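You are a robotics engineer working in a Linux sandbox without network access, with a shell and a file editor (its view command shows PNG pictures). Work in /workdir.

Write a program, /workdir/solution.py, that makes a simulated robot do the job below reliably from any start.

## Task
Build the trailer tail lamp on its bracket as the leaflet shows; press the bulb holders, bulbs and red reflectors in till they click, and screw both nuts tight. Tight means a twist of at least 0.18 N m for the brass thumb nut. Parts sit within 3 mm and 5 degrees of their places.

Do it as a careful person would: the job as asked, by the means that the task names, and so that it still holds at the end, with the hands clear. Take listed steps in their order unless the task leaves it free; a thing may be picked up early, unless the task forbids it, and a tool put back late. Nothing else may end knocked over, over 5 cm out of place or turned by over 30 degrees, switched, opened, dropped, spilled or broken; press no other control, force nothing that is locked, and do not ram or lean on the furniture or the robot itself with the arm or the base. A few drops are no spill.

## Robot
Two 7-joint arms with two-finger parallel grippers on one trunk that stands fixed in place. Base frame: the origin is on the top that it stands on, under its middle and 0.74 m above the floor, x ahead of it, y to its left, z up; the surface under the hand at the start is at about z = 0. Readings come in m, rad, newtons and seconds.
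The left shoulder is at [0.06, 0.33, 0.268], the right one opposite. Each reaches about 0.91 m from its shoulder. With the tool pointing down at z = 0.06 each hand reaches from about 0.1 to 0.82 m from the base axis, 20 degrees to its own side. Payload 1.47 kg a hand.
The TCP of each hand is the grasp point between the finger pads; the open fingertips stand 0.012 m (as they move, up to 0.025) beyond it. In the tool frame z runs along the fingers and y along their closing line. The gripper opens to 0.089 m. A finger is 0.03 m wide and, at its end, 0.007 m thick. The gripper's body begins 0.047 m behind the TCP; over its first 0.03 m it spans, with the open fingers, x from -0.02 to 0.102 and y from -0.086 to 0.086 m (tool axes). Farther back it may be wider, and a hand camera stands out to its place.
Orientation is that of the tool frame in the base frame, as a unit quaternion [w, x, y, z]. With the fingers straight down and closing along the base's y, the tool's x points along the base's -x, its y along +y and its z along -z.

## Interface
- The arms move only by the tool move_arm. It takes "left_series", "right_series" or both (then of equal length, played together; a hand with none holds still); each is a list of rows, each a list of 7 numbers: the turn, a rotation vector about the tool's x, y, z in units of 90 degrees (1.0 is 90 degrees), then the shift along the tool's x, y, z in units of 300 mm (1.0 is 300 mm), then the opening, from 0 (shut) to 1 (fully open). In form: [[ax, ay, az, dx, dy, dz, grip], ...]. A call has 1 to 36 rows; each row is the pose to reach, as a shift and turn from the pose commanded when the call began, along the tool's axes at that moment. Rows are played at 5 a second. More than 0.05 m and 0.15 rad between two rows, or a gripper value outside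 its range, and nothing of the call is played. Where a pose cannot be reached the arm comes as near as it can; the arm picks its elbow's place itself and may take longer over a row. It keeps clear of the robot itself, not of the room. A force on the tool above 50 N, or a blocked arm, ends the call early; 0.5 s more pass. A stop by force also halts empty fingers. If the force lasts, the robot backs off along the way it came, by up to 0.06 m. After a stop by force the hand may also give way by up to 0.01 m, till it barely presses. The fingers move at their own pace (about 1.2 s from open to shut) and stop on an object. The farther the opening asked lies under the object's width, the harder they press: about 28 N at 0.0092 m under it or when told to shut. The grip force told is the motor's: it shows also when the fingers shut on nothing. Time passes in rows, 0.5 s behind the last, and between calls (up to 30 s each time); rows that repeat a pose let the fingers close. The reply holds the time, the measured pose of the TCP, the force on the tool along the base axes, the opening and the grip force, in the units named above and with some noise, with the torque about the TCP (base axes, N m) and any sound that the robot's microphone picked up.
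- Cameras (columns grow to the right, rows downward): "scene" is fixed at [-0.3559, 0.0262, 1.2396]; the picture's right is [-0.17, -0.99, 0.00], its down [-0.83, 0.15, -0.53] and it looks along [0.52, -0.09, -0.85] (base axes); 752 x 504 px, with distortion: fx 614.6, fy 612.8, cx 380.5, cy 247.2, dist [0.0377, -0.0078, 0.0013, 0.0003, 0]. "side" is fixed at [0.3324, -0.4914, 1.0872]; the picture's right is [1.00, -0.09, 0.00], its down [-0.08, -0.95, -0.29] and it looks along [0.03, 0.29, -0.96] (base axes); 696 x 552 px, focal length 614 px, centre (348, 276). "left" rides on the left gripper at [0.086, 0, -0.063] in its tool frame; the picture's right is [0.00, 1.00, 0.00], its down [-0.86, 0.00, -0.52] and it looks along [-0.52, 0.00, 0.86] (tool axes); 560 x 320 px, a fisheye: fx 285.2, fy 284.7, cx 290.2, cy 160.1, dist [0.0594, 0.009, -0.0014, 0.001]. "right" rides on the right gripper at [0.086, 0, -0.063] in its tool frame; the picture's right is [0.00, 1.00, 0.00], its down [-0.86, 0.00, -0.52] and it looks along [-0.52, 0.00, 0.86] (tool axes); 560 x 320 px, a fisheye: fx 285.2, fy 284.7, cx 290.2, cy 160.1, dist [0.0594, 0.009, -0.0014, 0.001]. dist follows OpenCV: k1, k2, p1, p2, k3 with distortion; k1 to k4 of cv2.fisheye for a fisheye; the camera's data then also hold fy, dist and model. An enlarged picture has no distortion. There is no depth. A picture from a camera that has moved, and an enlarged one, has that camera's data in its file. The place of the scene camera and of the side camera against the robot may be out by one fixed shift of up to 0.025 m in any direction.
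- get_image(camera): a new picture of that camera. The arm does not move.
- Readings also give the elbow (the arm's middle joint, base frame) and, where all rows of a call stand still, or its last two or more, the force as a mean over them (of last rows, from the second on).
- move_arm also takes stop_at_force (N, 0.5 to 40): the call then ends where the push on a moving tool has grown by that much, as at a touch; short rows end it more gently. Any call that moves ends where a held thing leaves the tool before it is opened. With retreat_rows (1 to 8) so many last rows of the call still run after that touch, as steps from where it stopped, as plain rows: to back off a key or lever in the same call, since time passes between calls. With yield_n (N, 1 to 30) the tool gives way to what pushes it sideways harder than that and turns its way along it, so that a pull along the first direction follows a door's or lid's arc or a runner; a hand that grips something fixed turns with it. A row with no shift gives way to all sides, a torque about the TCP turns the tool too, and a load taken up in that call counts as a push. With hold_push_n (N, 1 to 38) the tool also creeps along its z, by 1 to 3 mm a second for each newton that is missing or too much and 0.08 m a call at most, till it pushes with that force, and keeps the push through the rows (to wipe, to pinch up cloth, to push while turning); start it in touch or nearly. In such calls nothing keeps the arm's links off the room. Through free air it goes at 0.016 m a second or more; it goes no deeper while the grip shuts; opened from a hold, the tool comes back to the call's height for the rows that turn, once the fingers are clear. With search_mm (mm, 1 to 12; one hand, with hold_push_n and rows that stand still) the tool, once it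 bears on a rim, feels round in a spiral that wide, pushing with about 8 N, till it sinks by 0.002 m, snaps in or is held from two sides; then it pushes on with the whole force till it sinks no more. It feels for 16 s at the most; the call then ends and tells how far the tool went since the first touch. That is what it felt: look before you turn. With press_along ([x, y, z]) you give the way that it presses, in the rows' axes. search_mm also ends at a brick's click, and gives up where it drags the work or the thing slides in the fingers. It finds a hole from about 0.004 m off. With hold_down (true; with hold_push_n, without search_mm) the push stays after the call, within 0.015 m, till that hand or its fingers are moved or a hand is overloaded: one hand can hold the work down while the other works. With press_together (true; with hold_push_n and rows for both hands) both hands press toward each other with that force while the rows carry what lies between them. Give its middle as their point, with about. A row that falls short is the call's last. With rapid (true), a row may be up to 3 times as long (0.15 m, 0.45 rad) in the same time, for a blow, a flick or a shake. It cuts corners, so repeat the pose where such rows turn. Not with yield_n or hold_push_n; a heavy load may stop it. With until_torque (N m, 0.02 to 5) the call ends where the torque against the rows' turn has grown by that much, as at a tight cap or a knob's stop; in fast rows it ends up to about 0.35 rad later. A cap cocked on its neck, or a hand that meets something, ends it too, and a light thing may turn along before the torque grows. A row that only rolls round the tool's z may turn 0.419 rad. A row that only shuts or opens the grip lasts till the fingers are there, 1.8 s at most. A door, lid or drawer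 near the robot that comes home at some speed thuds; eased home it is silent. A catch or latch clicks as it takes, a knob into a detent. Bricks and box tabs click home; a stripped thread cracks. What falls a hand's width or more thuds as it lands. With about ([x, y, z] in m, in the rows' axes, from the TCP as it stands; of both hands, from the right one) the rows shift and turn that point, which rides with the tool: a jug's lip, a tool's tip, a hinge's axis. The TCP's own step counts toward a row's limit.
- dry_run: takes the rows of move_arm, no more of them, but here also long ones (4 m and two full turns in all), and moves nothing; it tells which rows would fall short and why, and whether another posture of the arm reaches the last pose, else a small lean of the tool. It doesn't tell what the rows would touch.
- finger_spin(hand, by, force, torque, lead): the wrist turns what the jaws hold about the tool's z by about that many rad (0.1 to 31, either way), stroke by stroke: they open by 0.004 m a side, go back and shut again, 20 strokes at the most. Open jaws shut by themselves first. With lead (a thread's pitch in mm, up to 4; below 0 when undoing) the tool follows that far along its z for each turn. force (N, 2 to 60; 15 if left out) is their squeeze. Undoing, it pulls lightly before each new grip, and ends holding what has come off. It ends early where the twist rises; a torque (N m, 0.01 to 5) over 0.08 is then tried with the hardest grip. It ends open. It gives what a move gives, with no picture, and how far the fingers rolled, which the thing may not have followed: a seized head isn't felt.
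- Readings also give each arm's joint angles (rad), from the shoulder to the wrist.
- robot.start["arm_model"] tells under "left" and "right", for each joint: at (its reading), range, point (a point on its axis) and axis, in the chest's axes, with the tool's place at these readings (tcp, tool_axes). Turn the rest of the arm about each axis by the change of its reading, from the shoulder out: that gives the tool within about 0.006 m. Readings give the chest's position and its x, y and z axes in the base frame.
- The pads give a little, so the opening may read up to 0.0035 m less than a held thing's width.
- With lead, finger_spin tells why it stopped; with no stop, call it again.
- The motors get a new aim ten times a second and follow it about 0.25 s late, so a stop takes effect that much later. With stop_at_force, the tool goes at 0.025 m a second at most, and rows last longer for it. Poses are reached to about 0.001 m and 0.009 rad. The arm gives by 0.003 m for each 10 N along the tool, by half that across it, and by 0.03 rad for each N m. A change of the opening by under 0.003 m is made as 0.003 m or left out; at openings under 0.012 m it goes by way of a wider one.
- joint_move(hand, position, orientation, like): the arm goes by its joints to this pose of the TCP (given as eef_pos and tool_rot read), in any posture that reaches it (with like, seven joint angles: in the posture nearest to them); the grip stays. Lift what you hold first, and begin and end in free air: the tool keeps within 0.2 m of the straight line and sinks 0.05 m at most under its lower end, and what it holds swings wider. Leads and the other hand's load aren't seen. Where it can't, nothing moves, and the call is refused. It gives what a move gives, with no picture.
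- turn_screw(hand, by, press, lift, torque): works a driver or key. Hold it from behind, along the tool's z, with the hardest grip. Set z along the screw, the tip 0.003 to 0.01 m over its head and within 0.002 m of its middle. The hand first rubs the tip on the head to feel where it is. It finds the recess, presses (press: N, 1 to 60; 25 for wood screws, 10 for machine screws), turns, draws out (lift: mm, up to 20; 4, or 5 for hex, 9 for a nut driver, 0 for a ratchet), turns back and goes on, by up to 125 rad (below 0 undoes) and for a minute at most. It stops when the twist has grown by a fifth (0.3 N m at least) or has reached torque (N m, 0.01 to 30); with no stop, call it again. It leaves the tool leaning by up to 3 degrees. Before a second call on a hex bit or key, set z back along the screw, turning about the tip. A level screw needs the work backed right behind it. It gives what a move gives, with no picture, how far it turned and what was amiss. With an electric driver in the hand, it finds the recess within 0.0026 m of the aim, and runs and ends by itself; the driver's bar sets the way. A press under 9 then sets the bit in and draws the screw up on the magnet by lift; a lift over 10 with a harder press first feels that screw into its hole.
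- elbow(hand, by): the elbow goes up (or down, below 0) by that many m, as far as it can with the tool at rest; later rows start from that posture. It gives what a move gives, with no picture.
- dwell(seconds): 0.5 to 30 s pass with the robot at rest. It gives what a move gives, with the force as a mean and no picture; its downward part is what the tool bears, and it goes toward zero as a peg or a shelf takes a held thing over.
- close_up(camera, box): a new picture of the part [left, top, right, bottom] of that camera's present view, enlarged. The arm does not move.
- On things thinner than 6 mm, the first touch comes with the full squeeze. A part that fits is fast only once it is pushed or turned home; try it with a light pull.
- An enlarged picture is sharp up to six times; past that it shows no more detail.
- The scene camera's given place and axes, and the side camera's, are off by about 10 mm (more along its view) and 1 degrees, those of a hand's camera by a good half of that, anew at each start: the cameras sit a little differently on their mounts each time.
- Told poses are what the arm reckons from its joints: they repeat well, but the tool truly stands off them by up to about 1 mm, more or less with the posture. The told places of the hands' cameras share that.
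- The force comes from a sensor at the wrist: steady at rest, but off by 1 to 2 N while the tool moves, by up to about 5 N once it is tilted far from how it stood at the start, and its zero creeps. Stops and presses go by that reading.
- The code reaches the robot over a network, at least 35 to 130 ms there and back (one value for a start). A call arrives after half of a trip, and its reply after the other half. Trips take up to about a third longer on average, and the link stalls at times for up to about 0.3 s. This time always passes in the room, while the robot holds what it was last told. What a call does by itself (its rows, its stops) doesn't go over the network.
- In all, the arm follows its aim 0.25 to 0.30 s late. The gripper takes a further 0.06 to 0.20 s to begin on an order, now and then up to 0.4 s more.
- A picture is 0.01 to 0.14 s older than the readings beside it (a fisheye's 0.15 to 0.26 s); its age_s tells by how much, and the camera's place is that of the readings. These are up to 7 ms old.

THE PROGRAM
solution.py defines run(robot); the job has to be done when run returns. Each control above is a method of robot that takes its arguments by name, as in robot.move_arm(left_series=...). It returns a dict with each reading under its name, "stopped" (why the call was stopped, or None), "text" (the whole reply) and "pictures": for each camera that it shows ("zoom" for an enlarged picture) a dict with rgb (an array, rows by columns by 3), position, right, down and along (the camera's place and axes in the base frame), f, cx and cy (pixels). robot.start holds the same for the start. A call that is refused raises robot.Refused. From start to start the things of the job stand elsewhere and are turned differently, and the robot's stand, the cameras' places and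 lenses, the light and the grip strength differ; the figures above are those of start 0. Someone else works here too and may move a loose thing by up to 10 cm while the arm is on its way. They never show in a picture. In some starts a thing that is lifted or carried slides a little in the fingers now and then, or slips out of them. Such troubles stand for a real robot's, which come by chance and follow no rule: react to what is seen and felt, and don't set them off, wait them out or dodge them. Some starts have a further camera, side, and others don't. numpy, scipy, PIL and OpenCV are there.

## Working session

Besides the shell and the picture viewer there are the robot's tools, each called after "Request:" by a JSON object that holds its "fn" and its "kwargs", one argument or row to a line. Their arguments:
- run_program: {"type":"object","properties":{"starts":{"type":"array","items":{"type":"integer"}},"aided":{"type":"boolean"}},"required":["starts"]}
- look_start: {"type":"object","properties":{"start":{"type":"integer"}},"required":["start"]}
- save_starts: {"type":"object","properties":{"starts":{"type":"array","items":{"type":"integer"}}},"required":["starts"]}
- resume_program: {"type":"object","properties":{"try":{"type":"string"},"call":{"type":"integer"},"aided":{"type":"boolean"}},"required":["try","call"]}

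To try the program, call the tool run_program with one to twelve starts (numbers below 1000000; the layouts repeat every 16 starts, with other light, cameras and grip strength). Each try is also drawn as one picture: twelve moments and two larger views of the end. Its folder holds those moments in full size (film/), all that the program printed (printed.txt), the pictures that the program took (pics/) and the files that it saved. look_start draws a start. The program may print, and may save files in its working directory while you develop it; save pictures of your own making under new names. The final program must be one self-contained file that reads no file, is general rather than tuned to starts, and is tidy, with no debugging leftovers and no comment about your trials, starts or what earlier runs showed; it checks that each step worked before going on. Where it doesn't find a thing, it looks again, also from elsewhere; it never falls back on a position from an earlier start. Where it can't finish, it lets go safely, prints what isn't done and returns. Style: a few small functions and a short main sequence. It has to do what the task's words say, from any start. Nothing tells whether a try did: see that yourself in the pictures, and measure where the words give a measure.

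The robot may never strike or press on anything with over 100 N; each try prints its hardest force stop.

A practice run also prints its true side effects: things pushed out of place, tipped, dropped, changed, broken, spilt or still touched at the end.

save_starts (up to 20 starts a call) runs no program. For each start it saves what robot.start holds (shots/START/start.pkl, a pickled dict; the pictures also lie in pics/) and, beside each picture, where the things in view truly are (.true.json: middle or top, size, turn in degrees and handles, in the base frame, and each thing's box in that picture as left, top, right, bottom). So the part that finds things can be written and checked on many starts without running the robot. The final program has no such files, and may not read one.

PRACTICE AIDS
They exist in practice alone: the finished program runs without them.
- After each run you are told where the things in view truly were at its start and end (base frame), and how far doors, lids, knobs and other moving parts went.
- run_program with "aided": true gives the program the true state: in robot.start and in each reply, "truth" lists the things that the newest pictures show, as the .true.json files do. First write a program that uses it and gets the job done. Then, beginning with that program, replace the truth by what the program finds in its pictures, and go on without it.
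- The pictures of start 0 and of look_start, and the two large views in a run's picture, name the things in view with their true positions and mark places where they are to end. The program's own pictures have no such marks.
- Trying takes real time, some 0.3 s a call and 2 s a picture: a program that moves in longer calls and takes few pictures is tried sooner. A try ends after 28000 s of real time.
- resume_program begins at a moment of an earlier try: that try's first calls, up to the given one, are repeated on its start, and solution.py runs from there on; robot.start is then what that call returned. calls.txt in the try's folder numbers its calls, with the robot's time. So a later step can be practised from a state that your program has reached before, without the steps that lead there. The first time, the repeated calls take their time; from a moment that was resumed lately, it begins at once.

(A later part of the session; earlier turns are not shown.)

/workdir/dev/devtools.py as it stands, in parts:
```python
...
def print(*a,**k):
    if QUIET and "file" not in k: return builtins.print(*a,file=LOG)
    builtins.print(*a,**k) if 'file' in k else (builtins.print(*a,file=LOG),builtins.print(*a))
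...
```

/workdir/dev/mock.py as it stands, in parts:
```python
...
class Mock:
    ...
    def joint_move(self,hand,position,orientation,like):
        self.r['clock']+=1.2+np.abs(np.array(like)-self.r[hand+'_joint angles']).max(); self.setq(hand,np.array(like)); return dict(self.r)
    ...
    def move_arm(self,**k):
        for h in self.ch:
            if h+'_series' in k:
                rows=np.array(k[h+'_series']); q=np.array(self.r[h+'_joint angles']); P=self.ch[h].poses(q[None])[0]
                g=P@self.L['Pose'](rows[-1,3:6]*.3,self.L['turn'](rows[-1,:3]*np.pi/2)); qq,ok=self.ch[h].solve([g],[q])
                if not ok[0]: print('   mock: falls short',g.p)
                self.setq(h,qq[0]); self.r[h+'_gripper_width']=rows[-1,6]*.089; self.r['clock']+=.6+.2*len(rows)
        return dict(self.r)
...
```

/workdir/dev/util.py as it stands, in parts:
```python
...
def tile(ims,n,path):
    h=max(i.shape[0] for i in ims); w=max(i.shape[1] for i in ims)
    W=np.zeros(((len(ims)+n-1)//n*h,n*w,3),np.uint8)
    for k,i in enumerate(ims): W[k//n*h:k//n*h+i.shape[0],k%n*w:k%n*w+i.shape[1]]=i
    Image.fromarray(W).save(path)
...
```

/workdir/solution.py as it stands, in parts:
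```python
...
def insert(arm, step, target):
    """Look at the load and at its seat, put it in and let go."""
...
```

Request:
{"fn": "resume_program", "kwargs": {
  "try": "039_start144",
  "call": 405
}}

```text
start 144: the program ran to its end; ended at 1016 s after 147 calls; force stops 0; side effects: none; picture: runs/054_start144/film.png
truly, at the start (base frame, m): blue lamp gasket middle [0.244, -0.003, 0.014], turned 45.0 degrees; black lamp cover middle [0.494, -0.444, 0.017], turned 46.0 degrees; chrome reflector cup middle [0.558, -0.513, 0.013], turned 77.0 degrees; orange lamp lens middle [0.296, -0.3, 0.019], turned -13.0 degrees; chrome reflector cup middle [0.709, -0.322, 0.013], turned 171.0 degrees; red lamp lens middle [0.617, -0.46, 0.019], turned 41.0 degrees; chrome reflector cup middle [0.58, -0.246, 0.013], turned 93.0 degrees; white lamp lens middle [0.718, -0.504, 0.019], turned -156.0 degrees; nylon washer middle [0.14, 0.082, 0.02], turned -41.0 degrees; nylon washer middle [0.178, 0.049, 0.02], turned -41.0 degrees; orange bulb holder middle [0.061, -0.223, 0.014], turned 153.0 degrees; orange lamp bulb middle [0.178, -0.163, 0.009], turned -148.0 degrees; red bulb holder middle [0.448, -0.063, 0.014], turned -76.0 degrees; red lamp bulb middle [0.207, -0.327, 0.009], turned -140.0 degrees; white bulb holder middle [-0.03, 0.078, 0.014], turned -9.0 degrees; white lamp bulb middle [0.255, -0.208, 0.01], turned 18.0 degrees
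truly, at the end (base frame, m): blue lamp gasket middle [0.403, -0.163, 0.017], turned -45.0 degrees; black lamp cover middle [0.494, -0.444, 0.017], turned 46.0 degrees; chrome reflector cup middle [0.447, -0.207, 0.032], turned 114.0 degrees; orange lamp lens middle [0.296, -0.3, 0.019], turned -13.0 degrees; chrome reflector cup middle [0.403, -0.163, 0.032], turned -167.0 degrees; red lamp lens middle [0.617, -0.46, 0.019], turned 41.0 degrees; chrome reflector cup middle [0.359, -0.119, 0.032], turned 115.0 degrees; white lamp lens middle [0.718, -0.504, 0.019], turned -156.0 degrees; nylon washer middle [0.14, 0.082, 0.02], turned -41.0 degrees; nylon washer middle [0.178, 0.049, 0.02], turned -41.0 degrees; orange bulb holder middle [0.359, -0.119, 0.018], turned 153.0 degrees; orange lamp bulb middle [0.358, -0.119, 0.042], turned 84.0 degrees; red bulb holder middle [0.403, -0.163, 0.018], turned -83.0 degrees; red lamp bulb middle [0.402, -0.163, 0.042], turned 62.0 degrees; white bulb holder middle [0.447, -0.206, 0.018], turned -100.0 degrees; white lamp bulb middle [0.255, -0.208, 0.01], turned 18.0 degrees
A (0.7 0.1 1.4|1,0,31|18mr) snap rel(4.5 5.0 0.8|-0,0,2|6mr) up(5.1 5.0 -28.2|-0,0,-0|6mr) []
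A (-0.3 0.5 1.1|-0,-0,33|20mr) (-0.3 0.6 1.2|1,0,38|24mr) rel(5.2 6.3 0.8|-0,0,0|3mr) up(5.1 6.2 -28.8|-0,0,-0|2mr) []
A (-0.5 -0.7 1.3|-0,-0,33|16mr) rel(4.3 4.3 1.1|-1,-0,3|3mr) up(3.7 4.7 -28.4|-0,-0,-0|3mr) []
A (0.3 -0.3 1.4|0,0,31|20mr) (0.3 -0.3 1.5|1,-0,38|24mr) rel(5.0 5.6 0.7|-0,-0,2|5mr) up(5.2 5.9 -28.9|-0,-0,-0|3mr) []
A (-0.1 -0.7 1.3|1,0,31|21mr) rel(3.8 4.2 0.9|-1,-0,2|4mr) up(4.6 4.6 -28.4|-0,-0,-0|5mr) []
A (-0.1 -0.2 1.3|-0,-0,33|16mr) (-0.1 0.0 1.4|1,0,38|24mr) rel(5.1 6.2 0.8|-2,0,3|5mr) up(5.2 6.4 -28.5|0,0,-0|5mr) []
B (-0.4 0.1 1.3|-0,0,33|25mr) rel(5.3 6.8 0.7|-1,1,3|6mr) up(5.5 6.7 -29.1|-0,0,-0|5mr) []
B (-0.0 -0.5 1.3|-1,0,33|18mr) (0.0 -0.3 1.4|0,0,38|24mr) rel(6.9 8.4 0.6|-1,0,1|12mr) up(7.3 8.2 -29.1|-1,0,-0|12mr) []
B (-0.2 -1.0 1.0|-0,0,33|22mr) rel(5.8 5.7 0.7|-0,0,3|8mr) up(6.3 6.1 -29.0|-0,0,-0|7mr) []
B (-0.7 -0.5 1.3|1,1,31|21mr) (-0.8 -0.5 1.3|0,0,38|19mr) rel(5.8 7.9 0.7|-0,0,3|15mr) up(6.4 8.1 -29.6|0,0,0|16mr) []
C (-1.2 -0.9 1.3|0,1,31|15mr) rel(-1.2 -0.9 1.3|0,1,31|15mr) up(4.6 6.1 -10.3|0,0,0|12mr) []
C (-1.1 -0.7 1.2|-0,0,33|21mr) (-1.2 -0.8 1.3|0,0,38|17mr) rel(-1.2 -0.8 1.3|0,0,38|17mr) up(5.8 7.8 -6.0|-0,1,0|16mr) []
C (-1.8 -1.1 1.4|-0,0,32|12mr) rel(-1.8 -1.1 1.4|-0,0,32|12mr) up(3.9 5.6 -9.8|-0,0,0|16mr) []
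C (-0.3 -0.2 1.3|0,1,32|18mr) (-0.3 -0.3 1.4|-1,1,39|18mr) rel(-0.3 -0.3 1.4|-1,1,39|18mr) up(6.5 8.0 -6.7|-0,0,0|15mr) []
```

```bash
cd /workdir; cp /tmp/solution_038.py solution.py
```

```text
(no output)
```

```bash
cd /workdir; cat dev/devtools.py | head -60; ls runs/036_start*/ | head -20; grep -l -i -E "so far|above 50|force on the tool (rose|went|exceed)" -r runs/*/printed.txt runs/*/*.txt runs/*/*.log 2>/dev/null | sort -u | head -40
```

```text
# ---- dev tools
import json, time, pickle, sys
from PIL import Image
np.set_printoptions(precision=4,suppress=True,linewidth=170)
LOG=open('log.txt','w',buffering=1)
def log(*a): print(*a,file=LOG)
_call=Cell.call
def _logged(self,control,**a):
    self.n=getattr(self,'n',0)+1
    try: r=_call(self,control,**a)
    except Exception as e:
        log(f'  [{self.n}] {control} REFUSED {e}',{k:np.round(v,3).tolist() for k,v in a.items() if k in('position','like')}); raise
    if r.get('truth'): self.truth=r['truth']
    h=a.get('hand') or ('left' if 'left_series' in a else 'right')
    std=('clock','left_eef','left_tool','left_contact','left_wrist','left_gripper','left_joint','left_elbow','right_eef','right_tool','right_contact','right_wrist','right_gripper','right_joint','right_elbow','chest','left joints','right joints','truth','stops so far','left_mean','right_mean')
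    extra=' | '.join(l for l in r['text'].split('\n') if not l.startswith(std))
    extra=extra.replace('; the commanded pose now lies on the row\'s line, as far along as the tool got','').replace('the force on the tool changed by as much as was asked','FORCE').replace('; the commanded pose is now the measured one','')
    if 'left_eef_pos' in r and (control!='dwell' or extra):
        o={k:v for k,v in a.items() if not k.endswith('series') and k not in('hand','position','orientation','like','press_along')}
        log(f"  [{self.n}] {r['clock']:.0f}s {control[:5]} {h[0]} {o or ''} p{r[h+'_eef_pos']} F{r[h+'_contact_force']} w{r[h+'_gripper_width']} {extra}".replace(', ',','))
    elif control=='dry_run' and 'short' in r['text']: log(f'  [{self.n}] dry',r['text'])
    return r
Cell.call=_logged
_view=View.__init__
TAG=['']
def _saved(self,arm,point,angle):
    _view(self,arm,point,angle); c=arm.cell; self.name=f'v{c.n:04d}{TAG[0]}'
    Image.fromarray(self.rgb.astype(np.uint8)).save(self.name+'.png')
    d={k:getattr(self,k) for k in('f','centre','balls')}
    d.update(arm=arm.name,point=np.array(point),told=(self.told.p,self.told.R),tool=(self.tool.p,self.tool.R),error=(arm.camera_error.p,arm.camera_error.R),reading={k:v for k,v in c.reading.items() if k not in('pictures','text','arm_model','truth')},lamp=c.lamp and (c.lamp.p,c.lamp.R))
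    d['world']=[(p.pose and (p.pose.p,p.pose.R),p.last_seen,p.handled,p.fast,p.fitted) for p in c.parts]; d['truth']=getattr(c,'truth',None)
    pickle.dump(d,open(self.name+'.pkl','wb')); log('  picture',self.name)
View.__init__=_saved
def revive(robot,s=8):
    """after a resume: give robot.start an arm model and readings"""
    st=pickle.load(open(f'/workdir/shots/{s}/start.pkl','rb'))
    if 'left_eef_pos' not in robot.start: robot.start.update({k:v for k,v in robot.dwell(seconds=.5).items() if k!='pictures'})
    robot.start['arm_model']=robot.start.get('arm_model') or st['arm_model']; robot.start['pictures']=st['pictures']
import builtins
QUIET=[]
def print(*a,**k):
    if QUIET and "file" not in k: return builtins.print(*a,file=LOG)
    builtins.print(*a,**k) if 'file' in k else (builtins.print(*a,file=LOG),builtins.print(*a))
def _trace(name,show):
    f=globals()[name]
    def g(*a,**k):
        t=time.process_time()
        try: r=f(*a,**k)
        except Exception as e:
            log(f'{name} raised {type(e).__name__}: {e}'); raise
        s=show(r,*a,**k)
        if s: log(f'{name}: {s}'+(f' [{time.process_time()-t:.0f}s cpu]' if time.process_time()-t>3 else ''))
        return r
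    globals()[name]=g
def _pp(p): return 'None' if not p else f'{p.p} yaw{p.yaw:.3f} tilt{p.tilt:.3f}'
def _stock(r,cell,views):
    pickle.dump([(str(p),p.pose and (p.pose.p,p.pose.R)) for p in cell.parts],open(f'stock{cell.n:04d}.pkl','wb'))
    return 'missing '+', '.join(str(p) for p in cell.parts if not p.pose)+' | hunches '+', '.join(f'{k.name} {s:.2f} {m[:2].round(3)}' for s,k,m in cell.hunches)
_trace('take_stock',_stock)
_trace('survey',lambda r,cell:'lamp '+_pp(cell.lamp)+''.join(f'\n    {p}: {p.middle} yaw{p.pose.yaw:.2f}' for p in cell.parts if p.pose))
calls.txt
film
film.png
log.txt
pics
printed.txt
rec.pkl
solution.py
v0008.other
v0008.pkl
v0008.png
v0011.other
v0011.pkl
v0011.png
v0014.other
v0014.pkl
v0014.png
v0017.other
v0017.pkl
v0017.png
runs/010_start8/printed.txt
runs/021_start2/log.txt
runs/021_start5/log.txt
runs/021_start8/log.txt
runs/042_start144/printed.txt
runs/043_start144/printed.txt
```

```bash
cd /workdir; grep -h -o -E "stopped[^|]*" runs/0[23]*/log.txt | sed -E 's/[0-9.]+/N/g' | sort | uniq -c | sort -rn | head -20; echo; grep -E "stopped" runs/0[23]*/log.txt | grep -v "FORCE" | grep -v -E "twist|left the tool|sank|sink|felt" | cut -c1-330 | head -40; echo; grep -c "snap" runs/03[3-7]*/log.txt | awk -F: '{s+=$2} END {print s, "snaps"}'
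```

```text
    651 stopped in row N (left hand): FORCE
    539 stopped in row N (right hand): FORCE
     54 stopped: the twist at the wrist rose to the torque asked for
     40 stopped on its way
     32 stopped (right hand): the arm was blocked (upper arm on something outside)
     19 stopped in row N (right hand): it sank and bears again,or is held from two sides
     15 stopped in row N (left hand): it sank and bears again,or is held from two sides
      9 stopped: the arm has no room for the strokes
      8 stopped in row N (right hand): the arm was blocked (upper arm on something outside)
      7 stopped (right hand): the arm was blocked (forearm on something outside)
      6 stopped in row N (left hand): the held thing left the tool
      5 stopped in row N (right hand): the arm was blocked (arm near the robot's body)
      4 stopped in row N (right hand): the arm was blocked (forearm on something outside)
      3 stopped (right hand): the held thing left the tool
      2 stopped in row N (right hand): the force on the tool passed its limit at N N (the readings are from after the stop)
      2 stopped in row N (right hand): the arm was blocked
      2 stopped in row N (left hand): the arm was blocked (forearm on the robot's body)
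      1 stopped in row N (right hand): the arm was blocked (upper arm on the robot's body)
      1 stopped in row N (left hand): the force on the tool passed its limit at N N (the readings are from after the stop)
      1 stopped (right hand): the arm was blocked

runs/020_start56/log.txt:  [179] 341s move_ r {'hold_push_n': 30,'yield_n': 1.2} p[0.3701,0.0118,0.0577] F[-0.9,-0.6,1.2] w0.0116 heard: snap | stopped in row 3 (right hand): the force on the tool passed its limit at 50 N (the readings are from after the stop)
runs/021_start2/log.txt:  [298] 620s move_ r  p[-0.0187,-0.1746,0.0759] F[-0.4,-0.2,1.0] w0.0424 stopped in row 5 (right hand): the arm was blocked (arm near the robot's body)
runs/021_start2/log.txt:  [313] 645s move_ r  p[0.1103,-0.1766,0.0742] F[-0.2,-1.3,-0.1] w0.0424 right hand out of reach,approached as far as the arm can: row 5 (row 5: joint 2,4 at its end (1 is at the shoulder); short by 0.006 m and 0.0 rad) | the right forearm leant on something,up to 67 N | hardest press of base,trunk or arm
runs/021_start2/log.txt:  [314] 646s move_ r  p[0.1106,-0.1755,0.0752] F[-0.6,-0.9,0.9] w0.0424 the right upper arm leant on something,up to 93 N | hardest press of base,trunk or arm so far: 93 N | stopped in row 2 (right hand): the arm was blocked (upper arm on something outside)
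runs/021_start2/log.txt:  [315] 648s move_ r  p[0.1092,-0.1747,0.0756] F[-1.0,-0.6,0.3] w0.0424 the right upper arm leant on something,up to 98 N | hardest press of base,trunk or arm so far: 97 N | stopped in row 3 (right hand): the arm was blocked (upper arm on something outside)
runs/021_start2/log.txt:  [317] 655s joint r  p[0.1339,-0.166,0.0832] F[-1.0,-0.1,1.0] w0.0692 the right upper arm leant on something,up to 158 N | hardest press of base,trunk or arm so far: 157 N | stopped (right hand): the arm was blocked (upper arm on something outside)
runs/021_start2/log.txt:TROUBLE the right arm was stopped on its way
runs/021_start2/log.txt:  [319] 659s joint r  p[0.1362,-0.1679,0.0853] F[-1.2,0.2,0.8] w0.0424 the right upper arm leant on something,up to 55 N | hardest press of base,trunk or arm so far: 157 N | stopped (right hand): the arm was blocked (upper arm on something outside)
runs/021_start2/log.txt:TROUBLE the right arm was stopped on its way
runs/021_start2/log.txt:  [321] 662s joint r  p[0.1369,-0.1701,0.0864] F[-0.3,0.0,1.5] w0.0143 the right upper arm leant on something,up to 51 N | hardest press of base,trunk or arm so far: 157 N | stopped (right hand): the arm was blocked (upper arm on something outside)
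runs/021_start2/log.txt:TROUBLE the right arm was stopped on its way
runs/021_start2/log.txt:  [323] 664s joint r  p[0.1435,-0.1732,0.0869] F[-1.3,-0.1,0.9] w0.0143 the right forearm leant on something,up to 55 N | hardest press of base,trunk or arm so far: 157 N | stopped (right hand): the arm was blocked (upper arm on something outside)
runs/021_start2/log.txt:TROUBLE the right arm was stopped on its way
runs/021_start2/log.txt:  [325] 668s joint r  p[0.1508,-0.1708,0.0894] F[-1.3,-0.1,0.8] w0.0424 the right forearm leant on something,up to 54 N | hardest press of base,trunk or arm so far: 157 N | stopped (right hand): the arm was blocked (upper arm on something outside)
runs/021_start2/log.txt:TROUBLE the right arm was stopped on its way
runs/021_start2/log.txt:  [327] 677s joint r  p[0.1533,-0.1715,0.0905] F[-1.0,0.2,1.1] w0.0424 the right upper arm leant on something,up to 60 N | hardest press of base,trunk or arm so far: 157 N | stopped (right hand): the arm was blocked (upper arm on something outside)
runs/021_start2/log.txt:TROUBLE the right arm was stopped on its way
runs/021_start2/log.txt:  [329] 681s joint r  p[0.1574,-0.1744,0.0898] F[-0.5,0.5,0.7] w0.0143 the right forearm leant on something,up to 52 N | hardest press of base,trunk or arm so far: 157 N | stopped (right hand): the arm was blocked (upper arm on something outside)
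runs/021_start2/log.txt:TROUBLE the right arm was stopped on its way
runs/021_start2/log.txt:  [331] 685s joint r  p[0.1621,-0.1772,0.0917] F[-1.2,-0.1,0.9] w0.0689 the right forearm leant on something,up to 42 N | hardest press of base,trunk or arm so far: 157 N | stopped (right hand): the arm was blocked (upper arm on something outside)
runs/021_start2/log.txt:TROUBLE the right arm was stopped on its way
runs/021_start2/log.txt:  [333] 688s joint r  p[0.1638,-0.1783,0.092] F[-1.1,-0.1,0.8] w0.0689 the right upper arm leant on something,up to 52 N | hardest press of base,trunk or arm so far: 157 N | stopped (right hand): the arm was blocked (upper arm on something outside)
runs/021_start2/log.txt:TROUBLE the right arm was stopped on its way
runs/021_start2/log.txt:  [335] 691s joint r  p[0.1709,-0.18,0.096] F[-1.1,0.2,0.7] w0.0689 the right forearm leant on something,up to 49 N | hardest press of base,trunk or arm so far: 157 N | stopped (right hand): the arm was blocked (upper arm on something outside)
runs/021_start2/log.txt:TROUBLE the right arm was stopped on its way
runs/021_start2/log.txt:  [337] 696s joint r  p[0.1656,-0.1809,0.0972] F[-0.4,-0.1,0.4] w0.0416 the right upper arm leant on something,up to 77 N | hardest press of base,trunk or arm so far: 157 N | stopped (right hand): the arm was blocked (upper arm on something outside)
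runs/021_start2/log.txt:TROUBLE the right arm was stopped on its way
runs/021_start2/log.txt:  [339] 703s joint r  p[0.1723,-0.185,0.1024] F[-1.6,-0.2,0.2] w0.0689 the right upper arm leant on something,up to 60 N | hardest press of base,trunk or arm so far: 157 N | stopped (right hand): the arm was blocked (upper arm on something outside)
runs/021_start2/log.txt:TROUBLE the right arm was stopped on its way
runs/021_start2/log.txt:  [341] 707s joint r  p[0.1853,-0.1715,0.1121] F[-0.8,-0.1,1.0] w0.0416 the right upper arm leant on something,up to 104 N | hardest press of base,trunk or arm so far: 157 N | stopped (right hand): the arm was blocked (upper arm on something outside)
runs/021_start2/log.txt:TROUBLE the right arm was stopped on its way
runs/021_start2/log.txt:  [343] 710s joint r  p[0.1889,-0.1748,0.1166] F[1.1,-1.9,1.6] w0.0416 the right upper arm leant on something,up to 45 N | hardest press of base,trunk or arm so far: 157 N | stopped (right hand): the arm was blocked (upper arm on something outside)
runs/021_start2/log.txt:TROUBLE the right arm was stopped on its way
runs/021_start2/log.txt:  [345] 714s joint r  p[0.202,-0.1703,0.1235] F[-1.1,-0.2,0.7] w0.0135 the right upper arm leant on something,up to 85 N | hardest press of base,trunk or arm so far: 157 N | stopped (right hand): the arm was blocked (upper arm on something outside)
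runs/021_start2/log.txt:TROUBLE the right arm was stopped on its way
runs/021_start2/log.txt:  [347] 718s joint r  p[0.2024,-0.1784,0.1254] F[-1.0,-0.1,0.7] w0.0135 the right upper arm leant on something,up to 59 N | hardest press of base,trunk or arm so far: 157 N | stopped (right hand): the arm was blocked (upper arm on something outside)
runs/021_start2/log.txt:TROUBLE the right arm was stopped on its way
runs/021_start2/log.txt:  [349] 721s joint r  p[0.2121,-0.1827,0.133] F[-1.2,-0.3,0.7] w0.0135 the right upper arm leant on something,up to 112 N | hardest press of base,trunk or arm so far: 157 N | stopped (right hand): the arm was blocked (upper arm on something outside)
runs/021_start2/log.txt:TROUBLE the right arm was stopped on its way
runs/021_start2/log.txt:  [351] 725s joint r  p[0.2173,-0.1905,0.1336] F[-1.3,-0.4,0.7] w0.0135 the right upper arm leant on something,up to 75 N | hardest press of base,trunk or arm so far: 157 N | stopped (right hand): the arm was blocked (upper arm on something outside)

123 snaps
```

```bash
cd /workdir; grep -n "passed its limit" runs/*/log.txt | cut -c1-260; echo; grep -h "snap" runs/03[3-7]*/log.txt | sed -E "s/.*move_ (.) (\{[^}]*\})?.*p\[[^,]*,[^,]*,([^]]*)\].*w([0-9.]+).*/\2 z\3 w\4/" | awk '{z=$(NF-1); sub("z","",z); k=(z>0.075?"bulb":(z>0.052?"holder":"refl")); $NF=""; $(NF-1)=""; print k, $0}' | sort | uniq -c | sort -k2,2 -k4,4n | head -50; echo; for f in $(grep -l "passed its limit" runs/*/log.txt); do echo $f; grep -B4 -A3 "passed its limit" $f | cut -c1-200; done | head -70
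```

```text
runs/020_start56/log.txt:203:  [179] 341s move_ r {'hold_push_n': 30,'yield_n': 1.2} p[0.3701,0.0118,0.0577] F[-0.9,-0.6,1.2] w0.0116 heard: snap | stopped in row 3 (right hand): the force on the tool passed its limit at 50 N (the readings are from after the s
runs/026_start105/log.txt:331:  [278] 498s move_ l {'hold_push_n': 27,'yield_n': 1.2} p[0.3219,-0.1146,0.0576] F[-0.4,1.3,1.6] w0.0119 heard: snap | stopped in row 4 (left hand): the force on the tool passed its limit at 50 N (the readings are from after the s
runs/037_start141/log.txt:174:  [155] 290s move_ r {'hold_push_n': 27,'yield_n': 1.2} p[0.3691,0.1999,0.0573] F[0.2,0.1,0.6] w0.0123 heard: snap | stopped in row 3 (right hand): the force on the tool passed its limit at 50 N (the readings are from after the st

      1 bulb {'hold_push_n': 12,'yield_n': 1.2}  
     11 bulb {'hold_push_n': 17,'yield_n': 1.2}  
     16 bulb {'hold_push_n': 22,'yield_n': 1.2}  
     16 bulb {'hold_push_n': 27,'yield_n': 1.2}  
      4 bulb {'hold_push_n': 32,'yield_n': 1.2}  
      6 holder {'hold_push_n': 12,'yield_n': 1.2}  
     18 holder {'hold_push_n': 17,'yield_n': 1.2}  
     15 holder {'hold_push_n': 22,'yield_n': 1.2}  
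      9 holder {'hold_push_n': 27,'yield_n': 1.2}  
      6 refl {'hold_push_n': 17,'yield_n': 1.2}  
      8 refl {'hold_push_n': 22,'yield_n': 1.2}  
      9 refl {'hold_push_n': 27,'yield_n': 1.2}  
      4 refl {'hold_push_n': 32,'yield_n': 1.2}  

runs/020_start56/log.txt
  [175] 330s move_ r  p[0.37,0.0116,0.0747] F[-0.2,0.1,0.3] w0.0119 
  [176] 332s move_ r {'stop_at_force': 3} p[0.3703,0.0122,0.0642] F[-0.7,0.2,0.5] w0.0119 stopped in row 8 (right hand): FORCE
  [177] 336s move_ r {'hold_push_n': 12,'yield_n': 1.2} p[0.3701,0.0129,0.0626] F[-0.5,0.6,11.2] w0.0119 
  [178] 340s move_ r {'hold_push_n': 22,'yield_n': 1.2} p[0.3704,0.0124,0.0611] F[-0.6,-1.0,22.8] w0.0119 
  [179] 341s move_ r {'hold_push_n': 30,'yield_n': 1.2} p[0.3701,0.0118,0.0577] F[-0.9,-0.6,1.2] w0.0116 heard: snap | stopped in row 3 (right hand): the force on the tool passed its limit at 50 N (th
  [180] 344s move_ r {'hold_push_n': 1.5,'yield_n': 1.2} p[0.3703,0.012,0.0576] F[-1.0,-0.6,2.5] w0.0116 
  [181] 346s move_ r  p[0.3699,0.0118,0.1266] F[-0.3,-0.1,-0.4] w0.0119 
  picture v0183
runs/026_start105/log.txt
  [274] 489s move_ l {'stop_at_force': 3} p[0.321,-0.1132,0.066] F[0.2,0.4,0.6] w0.0119 stopped in row 7 (left hand): FORCE
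  [275] 492s move_ l {'hold_push_n': 12,'yield_n': 1.2} p[0.3217,-0.1148,0.0633] F[0.1,-0.3,9.6] w0.0119 
  [276] 494s move_ l {'hold_push_n': 17,'yield_n': 1.2} p[0.3219,-0.1152,0.0617] F[-1.0,1.4,18.0] w0.0119 
  [277] 497s move_ l {'hold_push_n': 22,'yield_n': 1.2} p[0.3222,-0.1154,0.0611] F[0.0,1.4,22.2] w0.0119 
  [278] 498s move_ l {'hold_push_n': 27,'yield_n': 1.2} p[0.3219,-0.1146,0.0576] F[-0.4,1.3,1.6] w0.0119 heard: snap | stopped in row 4 (left hand): the force on the tool passed its limit at 50 N (the
  [279] 501s move_ l {'hold_push_n': 1.5,'yield_n': 1.2} p[0.322,-0.1149,0.0576] F[-0.4,1.2,2.5] w0.0116 
  [280] 503s move_ l  p[0.3204,-0.1122,0.1071] F[-0.2,0.4,-0.1] w0.0119 
  picture v0282
runs/037_start141/log.txt
  [151] 280s move_ r {'stop_at_force': 3} p[0.3703,0.2009,0.0648] F[0.2,0.2,0.5] w0.0123 stopped in row 8 (right hand): FORCE
  [152] 283s move_ r {'hold_push_n': 12,'yield_n': 1.2} p[0.3701,0.2012,0.0623] F[-0.5,-1.1,11.6] w0.0123 
  [153] 286s move_ r {'hold_push_n': 17,'yield_n': 1.2} p[0.37,0.201,0.0615] F[0.0,-0.7,16.4] w0.0123 
  [154] 289s move_ r {'hold_push_n': 22,'yield_n': 1.2} p[0.3697,0.2008,0.0607] F[-0.2,-0.9,21.4] w0.0129 
  [155] 290s move_ r {'hold_push_n': 27,'yield_n': 1.2} p[0.3691,0.1999,0.0573] F[0.2,0.1,0.6] w0.0123 heard: snap | stopped in row 3 (right hand): the force on the tool passed its limit at 50 N (the 
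  [156] 294s move_ r {'hold_push_n': 1.5,'yield_n': 1.2} p[0.3693,0.2002,0.0572] F[0.1,-0.2,0.5] w0.0123 
  [157] 295s move_ r  p[0.3697,0.2008,0.1063] F[0.3,0.5,-0.1] w0.0123 
  picture v0159
```

```bash
cd /workdir; grep -n "BULB" solution.py | head; grep -n "^class Step" -A26 solution.py; grep -n "^class Grip" -A14 solution.py; grep -n "def tip_" -A6 solution.py;  grep -n "def work_above" -A14 solution.py; grep -n "^BULBS" -B6 -A4 solution.py
```

```text
946:BULBS = [Kind(f"{c} bulb", bulb_shape(c), around(24), Grip(19, (17, 38), 26.5), by_its_ends(43), LYING) for c in LAMP_COLOURS]
1074:SMALL_PARTS = [*HOLDERS, *BULBS, *LENSES, CUP, CUP, CUP, NUT, NUT, REFLECTOR, REFLECTOR]
1784:         *[Step(kind, (x, 0, 20.5), 24, 5, press_home) for kind, x in zip(BULBS, SOCKETS)],
1765:class Step:
1766-    """Where a part belongs on the bracket, how far above that it may first touch, and how far it goes in freely (mm)."""
1767-
1768-    def __init__(self, kind, place, entry, play, finish=None, fingers=0):
1769-        self.kind, self.place, self.finish = kind, np.array(place) * MM, finish
1770-        self.entry, self.play, self.fingers = entry * MM, play * MM, fingers * MM
1771-
1772-    def seat(self, lamp):
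1773-        return lamp @ upright(self.place)
1774-
1775-    def holds(self, lamp, part, tilt):
1776-        """Whether the part is in this seat, and leans by no more than an angle."""
1777-        pose = self.seat(lamp).inverse() @ part.pose
1778-        return np.hypot(*pose.p[:2]) < 0.003 and -0.003 < pose.p[2] < self.play + 0.003 and pose.tilt < tilt
1779-
1780-
1781-STEPS = [Step(GASKET, (0, 0, 14), 56, 5),
1782-         *[Step(kind, (x, 0, 4.5), 14, 7, press_home, 12) for kind, x in zip(HOLDERS, SOCKETS)],
1783-         *[Step(CUP, (x, 0, 18), 15, 3) for x in SOCKETS],
1784-         *[Step(kind, (x, 0, 20.5), 24, 5, press_home) for kind, x in zip(BULBS, SOCKETS)],
1785-         *[Step(kind, (x, 0, 37), 27, 3.5) for kind, x in zip(LENSES, SOCKETS)],
1786-         Step(COVER, (0, 0, 18), 58, 3),
1787-         *[Step(WASHER, (x, 0, 52), 18, 6) for x in STUDS],
1788-         *[Step(NUT, (x, 0, 55), 15, 11, screw_tight) for x in STUDS],
1789-         *[Step(REFLECTOR, (x, PEG_LINE, 4), 7, 4, press_home, 16) for x in STUDS]]
1790-
1791-
879:class Grip:
880-    """How wide a part is along a frame's y, between which heights, and how low the fingers may reach: at its seat, and ever."""
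881-
882-    def __init__(self, width, band, lowest=0, ever=-1000, frame=upright([0, 0, 0])):
883-        self.width, self.band, self.lowest, self.ever, self.frame = width * MM, np.array(band) * MM, lowest * MM, ever * MM, frame
884-
885-
886-def by_its_ends(length):
887-    return Grip(length, (-6, 6), frame=Pose(UP * length / 2 * MM, turn([np.pi / 2, 0, 0])))
888-
889-
890-@dataclass(eq=False)
891-class Kind:
892-    """A sort of thing: its shape, the turns that make it look different, how it is gripped and how it is laid out."""
893-    name: str
193:def tip_reach(opening):
194-    """How far the fingertips stand beyond the TCP."""
195-    return np.sqrt(0.055 ** 2 - (0.0355 - (FULL_OPEN - opening) / 2) ** 2) - 0.030
196-
197-
198-def hand_balls(opening):
199-    """The gripper, its camera and the wrist as balls in the tool frame."""
1666:def work_above(cell, part, height, opening, leans=(0.0,)):
1667-    """Bring an empty hand over a part in its seat. Gives the arm, and the tool pose with the fingertips at a height."""
1668-    spot, tools, costs = [*part.pose.p[:2], height] + 0.007 * outward(part.pose.p), [], []
1669-    for yaw, lean in itertools.product(cell.lamp.yaw + around(24), leans):
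1670-        tool = downward([0, 0, 0], yaw, lean)
1671-        tools.append(tool.shifted(spot - tool @ [-0.014 * np.sign(lean), 0, tip_reach(opening)]))
1672-        costs.append(10 * abs(lean))
1673-    return come_over(cell, part, tools, costs, opening)
1674-
1675-
1676-def press_home(cell, part, step):
1677-    """Push on the part with the fingertips, harder and harder, till it clicks or is felt to be home."""
1678-    top = step.seat(cell.lamp).p[2] + part.kind.shape.skin[:, 2].max()
1679-    arm, tool = work_above(cell, part, top, step.fingers, np.arange(-3, 7) * 0.2)
1680-    arm.home_in(raised(tool, step.entry + 0.003))
940-REST = Kind("gasket's rest", rest_shape(), around(72)[:36])
941-TAPE = Kind("tape", tape_shape())
942-CAN = Kind("can", can_shape())
943-GASKET = Kind("gasket", strip_shape("blue", 4, 13, 5), around(120)[:60], Grip(60, (0, 4), -3), stance=upright([0, 0, 0.012]))
944-COVER = Kind("cover", strip_shape("dark", 34, 23, 5), around(120)[:60], Grip(60, (0, 34), 12))
945-HOLDERS = [Kind(f"{c} holder", holder_shape(c), grip=Grip(24, (10, 28), 16), spare_grip=by_its_ends(28)) for c in LAMP_COLOURS]
946:BULBS = [Kind(f"{c} bulb", bulb_shape(c), around(24), Grip(19, (17, 38), 26.5), by_its_ends(43), LYING) for c in LAMP_COLOURS]
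947-LENSES = [Kind(f"{c} lens", lens_shape(c), grip=Grip(43, (10, 28), 12, 11), spare_grip=Grip(51, (6, 9.5)), tilts=(1.86, 2.25, 2.8)) for c in LAMP_COLOURS]
948-CUP = Kind("cup", cup_shape(), grip=Grip(51, (0, 26), 10))
949-WASHER = Kind("washer", washer_shape(), grip=Grip(22, (0, 3), -2.5), stance=upright([0, 0, 0.018]))
950-NUT = Kind("nut", nut_shape(), grip=Grip(26, (5, 18), 6), spare_grip=by_its_ends(18))
```

```bash
cd /workdir; cat > /tmp/probe_snap.py <<'EOF'
import numpy as np
from scipy.spatial.transform import Rotation as Ro
H="right"
def pose(r): return np.array(r[H+"_eef_pos"]), Ro.from_quat(np.roll(r[H+"_tool_rot"],-1)).as_matrix()
def run(robot):
    r=robot.start; p0,R0=pose(r); q0=list(r[H+"_tool_rot"]); j0=list(r[H+"_joint angles"]); g=[0]
    def mv(rows,**o): return robot.move_arm(**{H+"_series":np.array(rows,float).tolist()},**o)
    def push(r,f,s,**o): return mv([[0]*6+g]*(1+int(5*s)),hold_push_n=f,press_along=(-np.array([0,0,1.])@pose(r)[1]).tolist(),**o)
    def shift(r,d,n,**o): return mv([[0,0,0,*(np.array(d)@pose(r)[1]*k/n/0.3),*g] for k in range(1,n+1)],**o)
    def fingers(w):
        g[0]=w/0.089; return mv([[0]*6+g]*2)
    def show(r):
        p,R=pose(r); d=(p-p0)@R0*1000
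        return "(%.1f %.1f %.1f|%.0f)%s%s"%(*d,r[H+"_contact_force"][2]," STOP "+r["stopped"][:70] if r["stopped"] else "","".join(" "+l for l in r["text"].splitlines() if l.startswith("heard")))
    def hover(): return robot.joint_move(hand=H,position=(p0+[0,0,0.015]).tolist(),orientation=q0,like=j0)
    for k in range(4):
        out=["touch"+show(r)]
        for f in (12,17,22,27,32,38):
            r=push(r,f,2,yield_n=1.2)
            if "snap" in r["text"] or r["stopped"]: out.append(str(f)+show(r)); break
        r=push(r,1.5,2.5,yield_n=1.2)
        r=shift(r,[0,0,0.015],2); r=hover(); r=fingers(0.028)
        r=shift(r,p0+[0,0,-0.0155]-pose(r)[0],4); r=fingers(0); out.append("grip"+show(r)+str(r[H+"_gripper_width"]))
        for _ in range(8):
            r=shift(r,[0,0,0.002],2,yield_n=1.2); out.append(show(r))
            if pose(r)[0][2]>p0[2]-0.0155+0.003: break
        r=shift(r,[0,0,-0.015],10,stop_at_force=3); r=fingers(0.028)
        r=shift(r,[0,0,0.03],3); r=hover(); r=fingers(0)
        r=shift(r,[0,0,-0.02],10,stop_at_force=3)
        print(*out)
EOF
cp /tmp/probe_snap.py solution.py
```

```text
(no output)
```

Request:
{"fn": "resume_program", "kwargs": {
  "try": "039_start144",
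  "call": 405
}}

```text
start 144: the program ran to its end; ended at 817 s after 78 calls; force stops 0; side effects: tl bulb stop is still touched; picture: runs/055_start144/film.png
truly, at the start (base frame, m): blue lamp gasket middle [0.244, -0.003, 0.014], turned 45.0 degrees; black lamp cover middle [0.494, -0.444, 0.017], turned 46.0 degrees; chrome reflector cup middle [0.558, -0.513, 0.013], turned 77.0 degrees; orange lamp lens middle [0.296, -0.3, 0.019], turned -13.0 degrees; chrome reflector cup middle [0.709, -0.322, 0.013], turned 171.0 degrees; red lamp lens middle [0.617, -0.46, 0.019], turned 41.0 degrees; chrome reflector cup middle [0.58, -0.246, 0.013], turned 93.0 degrees; white lamp lens middle [0.718, -0.504, 0.019], turned -156.0 degrees; nylon washer middle [0.14, 0.082, 0.02], turned -41.0 degrees; nylon washer middle [0.178, 0.049, 0.02], turned -41.0 degrees; orange bulb holder middle [0.061, -0.223, 0.014], turned 153.0 degrees; orange lamp bulb middle [0.178, -0.163, 0.009], turned -148.0 degrees; red bulb holder middle [0.448, -0.063, 0.014], turned -76.0 degrees; red lamp bulb middle [0.207, -0.327, 0.009], turned -140.0 degrees; white bulb holder middle [-0.03, 0.078, 0.014], turned -9.0 degrees; white lamp bulb middle [0.255, -0.208, 0.01], turned 18.0 degrees
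truly, at the end (base frame, m): blue lamp gasket middle [0.404, -0.163, 0.023], turned -45.0 degrees; black lamp cover middle [0.494, -0.444, 0.017], turned 46.0 degrees; chrome reflector cup middle [0.447, -0.205, 0.037], turned 116.0 degrees; orange lamp lens middle [0.296, -0.3, 0.019], turned -13.0 degrees; chrome reflector cup middle [0.405, -0.161, 0.038], turned -164.0 degrees; red lamp lens middle [0.617, -0.46, 0.019], turned 41.0 degrees; chrome reflector cup middle [0.359, -0.118, 0.039], turned 116.0 degrees; white lamp lens middle [0.718, -0.504, 0.019], turned -156.0 degrees; nylon washer middle [0.14, 0.082, 0.02], turned -41.0 degrees; nylon washer middle [0.178, 0.049, 0.02], turned -41.0 degrees; orange bulb holder middle [0.359, -0.119, 0.018], turned 153.0 degrees; orange lamp bulb middle [0.358, -0.119, 0.042], turned 84.0 degrees; red bulb holder middle [0.404, -0.162, 0.024], turned -83.0 degrees; red lamp bulb middle [0.405, -0.161, 0.048], turned 62.0 degrees; white bulb holder middle [0.447, -0.206, 0.018], turned -100.0 degrees; white lamp bulb middle [0.255, -0.208, 0.01], turned 18.0 degrees
touch(0.0 0.0 0.0|0) STOP stopped in row 16 (right hand): the force on the tool changed by as mu 32(0.7 0.1 1.4|31) heard: snap grip(0.0 0.1 16.1|-0)0.0189 (0.1 0.2 16.1|-4) (0.2 0.1 16.0|-10) (-0.2 -0.1 14.0|-12) (-0.8 -0.4 7.3|-3) heard: pop
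touch(-0.5 -0.1 -5.5|0) STOP stopped in row 7 (right hand): the force on the tool changed by as muc 17(-0.1 -0.1 0.7|16) heard: snap grip(-0.2 -0.5 14.9|-0)0.0189 (-0.3 -0.8 14.9|-4) (-0.7 -1.7 14.6|-8) (-0.8 -1.7 14.2|-11) (-0.9 -2.1 11.9|-13)
touch(-0.2 -0.1 -2.1|0) STOP stopped in row 9 (right hand): the force on the tool changed by as muc grip(0.8 0.9 15.6|0)0.0189 (0.8 1.1 15.6|-6) (1.0 1.3 15.5|-11) (0.5 0.8 14.0|-13) (-1.1 -0.4 6.4|-2) heard: pop
touch(-0.4 -0.1 -4.9|-0) STOP stopped in row 7 (right hand): the force on the tool changed by as muc 12(-1.7 -0.5 0.9|11) heard: snap grip(0.5 -0.2 15.1|0)0.0189 (0.6 -0.2 15.0|-6) (0.7 0.0 15.0|-11) (0.3 -0.2 13.1|-13) (-0.7 -1.2 6.1|-2) heard: pop
```

```bash
cd /workdir; cp /tmp/solution_038.py solution.py
```

```text
(no output)
```

```bash
cd /workdir; cat > /tmp/probe_head.py <<'EOF'
import numpy as np
from scipy.spatial.transform import Rotation as Ro
H="right"
def pose(r): return np.array(r[H+"_eef_pos"]), Ro.from_quat(np.roll(r[H+"_tool_rot"],-1)).as_matrix()
def run(robot):
    r=robot.start; p0,R0=pose(r); q0=list(r[H+"_tool_rot"]); j0=list(r[H+"_joint angles"]); g=[0]
    def mv(rows,**o): return robot.move_arm(**{H+"_series":np.array(rows,float).tolist()},**o)
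    def push(r,f,s,**o): return mv([[0]*6+g]*(1+int(5*s)),hold_push_n=f,press_along=(-np.array([0,0,1.])@pose(r)[1]).tolist(),**o)
    def shift(r,d,n,**o): return mv([[0,0,0,*(np.array(d)@pose(r)[1]*k/n/0.3),*g] for k in range(1,n+1)],**o)
    def fingers(w):
        g[0]=w/0.089; return mv([[0]*6+g]*2)
    def show(r):
        p,R=pose(r); d=(p-p0)@R0*1000
        return "t%.1f(%.1f %.1f %.1f|%.0f,%.0f,%.0f|w%.4f)%s%s"%(r["clock"],*d,*r[H+"_contact_force"],r[H+"_gripper_width"]," STOP "+r["stopped"][:90] if r["stopped"] else "","".join(" "+l for l in r["text"].splitlines() if l.startswith("heard")))
EOF
cat /tmp/probe_head.py - > solution.py <<'EOF'
    for f in (29,30,31,32,32,32,33,33,34,34,35,36,37,38):
        r=push(r,f,0.2,yield_n=1.2); print(f,show(r))
        if "snap" in r["text"] or r["stopped"]: break
EOF
```

```text
(no output)
```

Request:
{"fn": "resume_program", "kwargs": {
  "try": "039_start144",
  "call": 409
}}

```text
start 144: the program ran to its end; ended at 705 s after 3 calls; force stops 0; side effects: tl bulb stop is still touched; picture: runs/056_start144/film.png
truly, at the start (base frame, m): blue lamp gasket middle [0.244, -0.003, 0.014], turned 45.0 degrees; black lamp cover middle [0.494, -0.444, 0.017], turned 46.0 degrees; chrome reflector cup middle [0.558, -0.513, 0.013], turned 77.0 degrees; orange lamp lens middle [0.296, -0.3, 0.019], turned -13.0 degrees; chrome reflector cup middle [0.709, -0.322, 0.013], turned 171.0 degrees; red lamp lens middle [0.617, -0.46, 0.019], turned 41.0 degrees; chrome reflector cup middle [0.58, -0.246, 0.013], turned 93.0 degrees; white lamp lens middle [0.718, -0.504, 0.019], turned -156.0 degrees; nylon washer middle [0.14, 0.082, 0.02], turned -41.0 degrees; nylon washer middle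 [0.178, 0.049, 0.02], turned -41.0 degrees; orange bulb holder middle [0.061, -0.223, 0.014], turned 153.0 degrees; orange lamp bulb middle [0.178, -0.163, 0.009], turned -148.0 degrees; red bulb holder middle [0.448, -0.063, 0.014], turned -76.0 degrees; red lamp bulb middle [0.207, -0.327, 0.009], turned -140.0 degrees; white bulb holder middle [-0.03, 0.078, 0.014], turned -9.0 degrees; white lamp bulb middle [0.255, -0.208, 0.01], turned 18.0 degrees
truly, at the end (base frame, m): blue lamp gasket middle [0.404, -0.162, 0.016], turned -45.0 degrees; black lamp cover middle [0.494, -0.444, 0.017], turned 46.0 degrees; chrome reflector cup middle [0.447, -0.207, 0.031], turned 114.0 degrees; orange lamp lens middle [0.296, -0.3, 0.019], turned -13.0 degrees; chrome reflector cup middle [0.403, -0.163, 0.031], turned -167.0 degrees; red lamp lens middle [0.617, -0.46, 0.019], turned 41.0 degrees; chrome reflector cup middle [0.359, -0.119, 0.031], turned 116.0 degrees; white lamp lens middle [0.718, -0.504, 0.019], turned -156.0 degrees; nylon washer middle [0.14, 0.082, 0.02], turned -41.0 degrees; nylon washer middle [0.178, 0.049, 0.02], turned -41.0 degrees; orange bulb holder middle [0.359, -0.119, 0.018], turned 153.0 degrees; orange lamp bulb middle [0.358, -0.119, 0.042], turned 84.0 degrees; red bulb holder middle [0.403, -0.163, 0.018], turned -83.0 degrees; red lamp bulb middle [0.403, -0.163, 0.042], turned 62.0 degrees; white bulb holder middle [0.447, -0.206, 0.018], turned -100.0 degrees; white lamp bulb middle [0.255, -0.208, 0.01], turned 18.0 degrees
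29 t703.1(0.5 0.3 -0.0|0,0,28|w0.0000)
30 t704.1(0.1 0.3 -0.0|-0,-1,30|w0.0000)
31 t705.1(0.7 0.1 0.9|-0,-0,30|w0.0000) heard: snap
```

```bash
cd /workdir; cat /tmp/probe_head.py - > solution.py <<'EOF'
    r=shift(r,[0,0,0.004],2); r=shift(r,R0[:,1]*0.0045,2); r=shift(r,[0,0,-0.01],6,stop_at_force=3); print(show(r))
    for f in (12,17,22,27,32,38,38):
        r=push(r,f,2,yield_n=1.2); print(f,show(r))
        if "snap" in r["text"] or r["stopped"]: break
EOF
```

```text
(no output)
```

Request:
{"fn": "resume_program", "kwargs": {
  "try": "039_start144",
  "call": 405
}}

```text
start 144: the program ran to its end; ended at 709 s after 8 calls; force stops 0; side effects: tl bulb stop is still touched; picture: runs/057_start144/film.png
truly, at the start (base frame, m): blue lamp gasket middle [0.244, -0.003, 0.014], turned 45.0 degrees; black lamp cover middle [0.494, -0.444, 0.017], turned 46.0 degrees; chrome reflector cup middle [0.558, -0.513, 0.013], turned 77.0 degrees; orange lamp lens middle [0.296, -0.3, 0.019], turned -13.0 degrees; chrome reflector cup middle [0.709, -0.322, 0.013], turned 171.0 degrees; red lamp lens middle [0.617, -0.46, 0.019], turned 41.0 degrees; chrome reflector cup middle [0.58, -0.246, 0.013], turned 93.0 degrees; white lamp lens middle [0.718, -0.504, 0.019], turned -156.0 degrees; nylon washer middle [0.14, 0.082, 0.02], turned -41.0 degrees; nylon washer middle [0.178, 0.049, 0.02], turned -41.0 degrees; orange bulb holder middle [0.061, -0.223, 0.014], turned 153.0 degrees; orange lamp bulb middle [0.178, -0.163, 0.009], turned -148.0 degrees; red bulb holder middle [0.448, -0.063, 0.014], turned -76.0 degrees; red lamp bulb middle [0.207, -0.327, 0.009], turned -140.0 degrees; white bulb holder middle [-0.03, 0.078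, 0.014], turned -9.0 degrees; white lamp bulb middle [0.255, -0.208, 0.01], turned 18.0 degrees
truly, at the end (base frame, m): blue lamp gasket middle [0.404, -0.162, 0.016], turned -45.0 degrees; black lamp cover middle [0.494, -0.444, 0.017], turned 46.0 degrees; chrome reflector cup middle [0.447, -0.207, 0.031], turned 114.0 degrees; orange lamp lens middle [0.296, -0.3, 0.019], turned -13.0 degrees; chrome reflector cup middle [0.403, -0.163, 0.031], turned -167.0 degrees; red lamp lens middle [0.617, -0.46, 0.019], turned 41.0 degrees; chrome reflector cup middle [0.359, -0.119, 0.031], turned 116.0 degrees; white lamp lens middle [0.718, -0.504, 0.019], turned -156.0 degrees; nylon washer middle [0.14, 0.082, 0.02], turned -41.0 degrees; nylon washer middle [0.178, 0.049, 0.02], turned -41.0 degrees; orange bulb holder middle [0.359, -0.119, 0.018], turned 153.0 degrees; orange lamp bulb middle [0.358, -0.119, 0.042], turned 84.0 degrees; red bulb holder middle [0.403, -0.163, 0.018], turned -83.0 degrees; red lamp bulb middle [0.403, -0.163, 0.042], turned 62.0 degrees; white bulb holder middle [0.447, -0.206, 0.018], turned -100.0 degrees; white lamp bulb middle [0.255, -0.208, 0.01], turned 18.0 degrees
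t694.5(0.1 4.4 -0.2|0,0,1|w0.0000) STOP stopped in row 5 (right hand): the force on the tool changed by as much as was asked; the 
12 t697.3(-0.5 3.9 0.5|-1,-1,11|w0.0000)
17 t700.0(0.3 3.8 0.4|-1,0,16|w0.0000)
22 t702.8(0.5 4.1 0.5|-0,0,21|w0.0000)
27 t705.8(0.6 4.4 0.5|-0,0,26|w0.0000)
32 t708.6(0.8 5.2 1.5|-0,-0,30|w0.0000) heard: snap
```

```bash
cd /workdir; cp /tmp/solution_038.py solution.py; grep -n "def bulb_shape" -A8 solution.py
```

```text
826:def bulb_shape(colour):
827-    shape = Shape(2).turned((6.5, 0), (7.2, 1.5), (7.2, 17), outline=0.0)
828-    shape.turned((9.4, 17), (9.4, 37.7), (8.6, 40), (5.6, 42.3), (2, 43))
829-    shape.lines(ring(6.9, 1), *[ring(9.5, z) for z in (17, 22, 24.7, 29, 31.7)])
830-    shape.painted(colour, *[np.array([[-6, y, z] for y in (-4, 0, 4)]) * MM for z in (19.5, 35, 38)])
831-    return shape.painted("plain", ring(3, 7, sides=4))
832-
833-
834-def washer_shape():
```

```bash
cd /workdir; md5sum solution.py runs/039_start143/solution.py; python3 -m py_compile solution.py && echo ok; python3 -c "
import sys; sys.path.insert(0,'dev')
from util import *
ims=[]
for d in ('runs/038_start150','runs/038_start145','runs/039_start144','runs/039_start140'):
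    L=[l.split() for l in open(d+'/calls.txt')]
    pics=sorted(glob.glob(d+'/pics/*_zoom.png'),key=lambda f:int(f.split('/')[-1].split('_')[0]))
    ups=[k for k,l in enumerate(L) if l[3]=='close_up']
    spins=[k for k,l in enumerate(L) if l[3]=='finger_spin']
    after=sorted({next(i for i,u in enumerate(ups) if u>s) for s in spins})
    print(d,len(pics),len(ups),after)
    for i in after[-2:]:
        im=cv2.resize(np.array(Image.open(pics[i]).convert('RGB')),(600,360))
        cv2.putText(im,d[-8:],(5,20),0,.6,(255,0,255),2); ims.append(im)
tile(ims,2,'/tmp/nuts.png')
"
```

```text
31517bb866a7c68a19b9923bbf657499  solution.py
31517bb866a7c68a19b9923bbf657499  runs/039_start143/solution.py
ok
runs/038_start150 100 100 [87, 91]
runs/038_start145 100 100 [87, 91]
runs/039_start144 102 102 [87, 91]
runs/039_start140 103 103 [90, 94]
```

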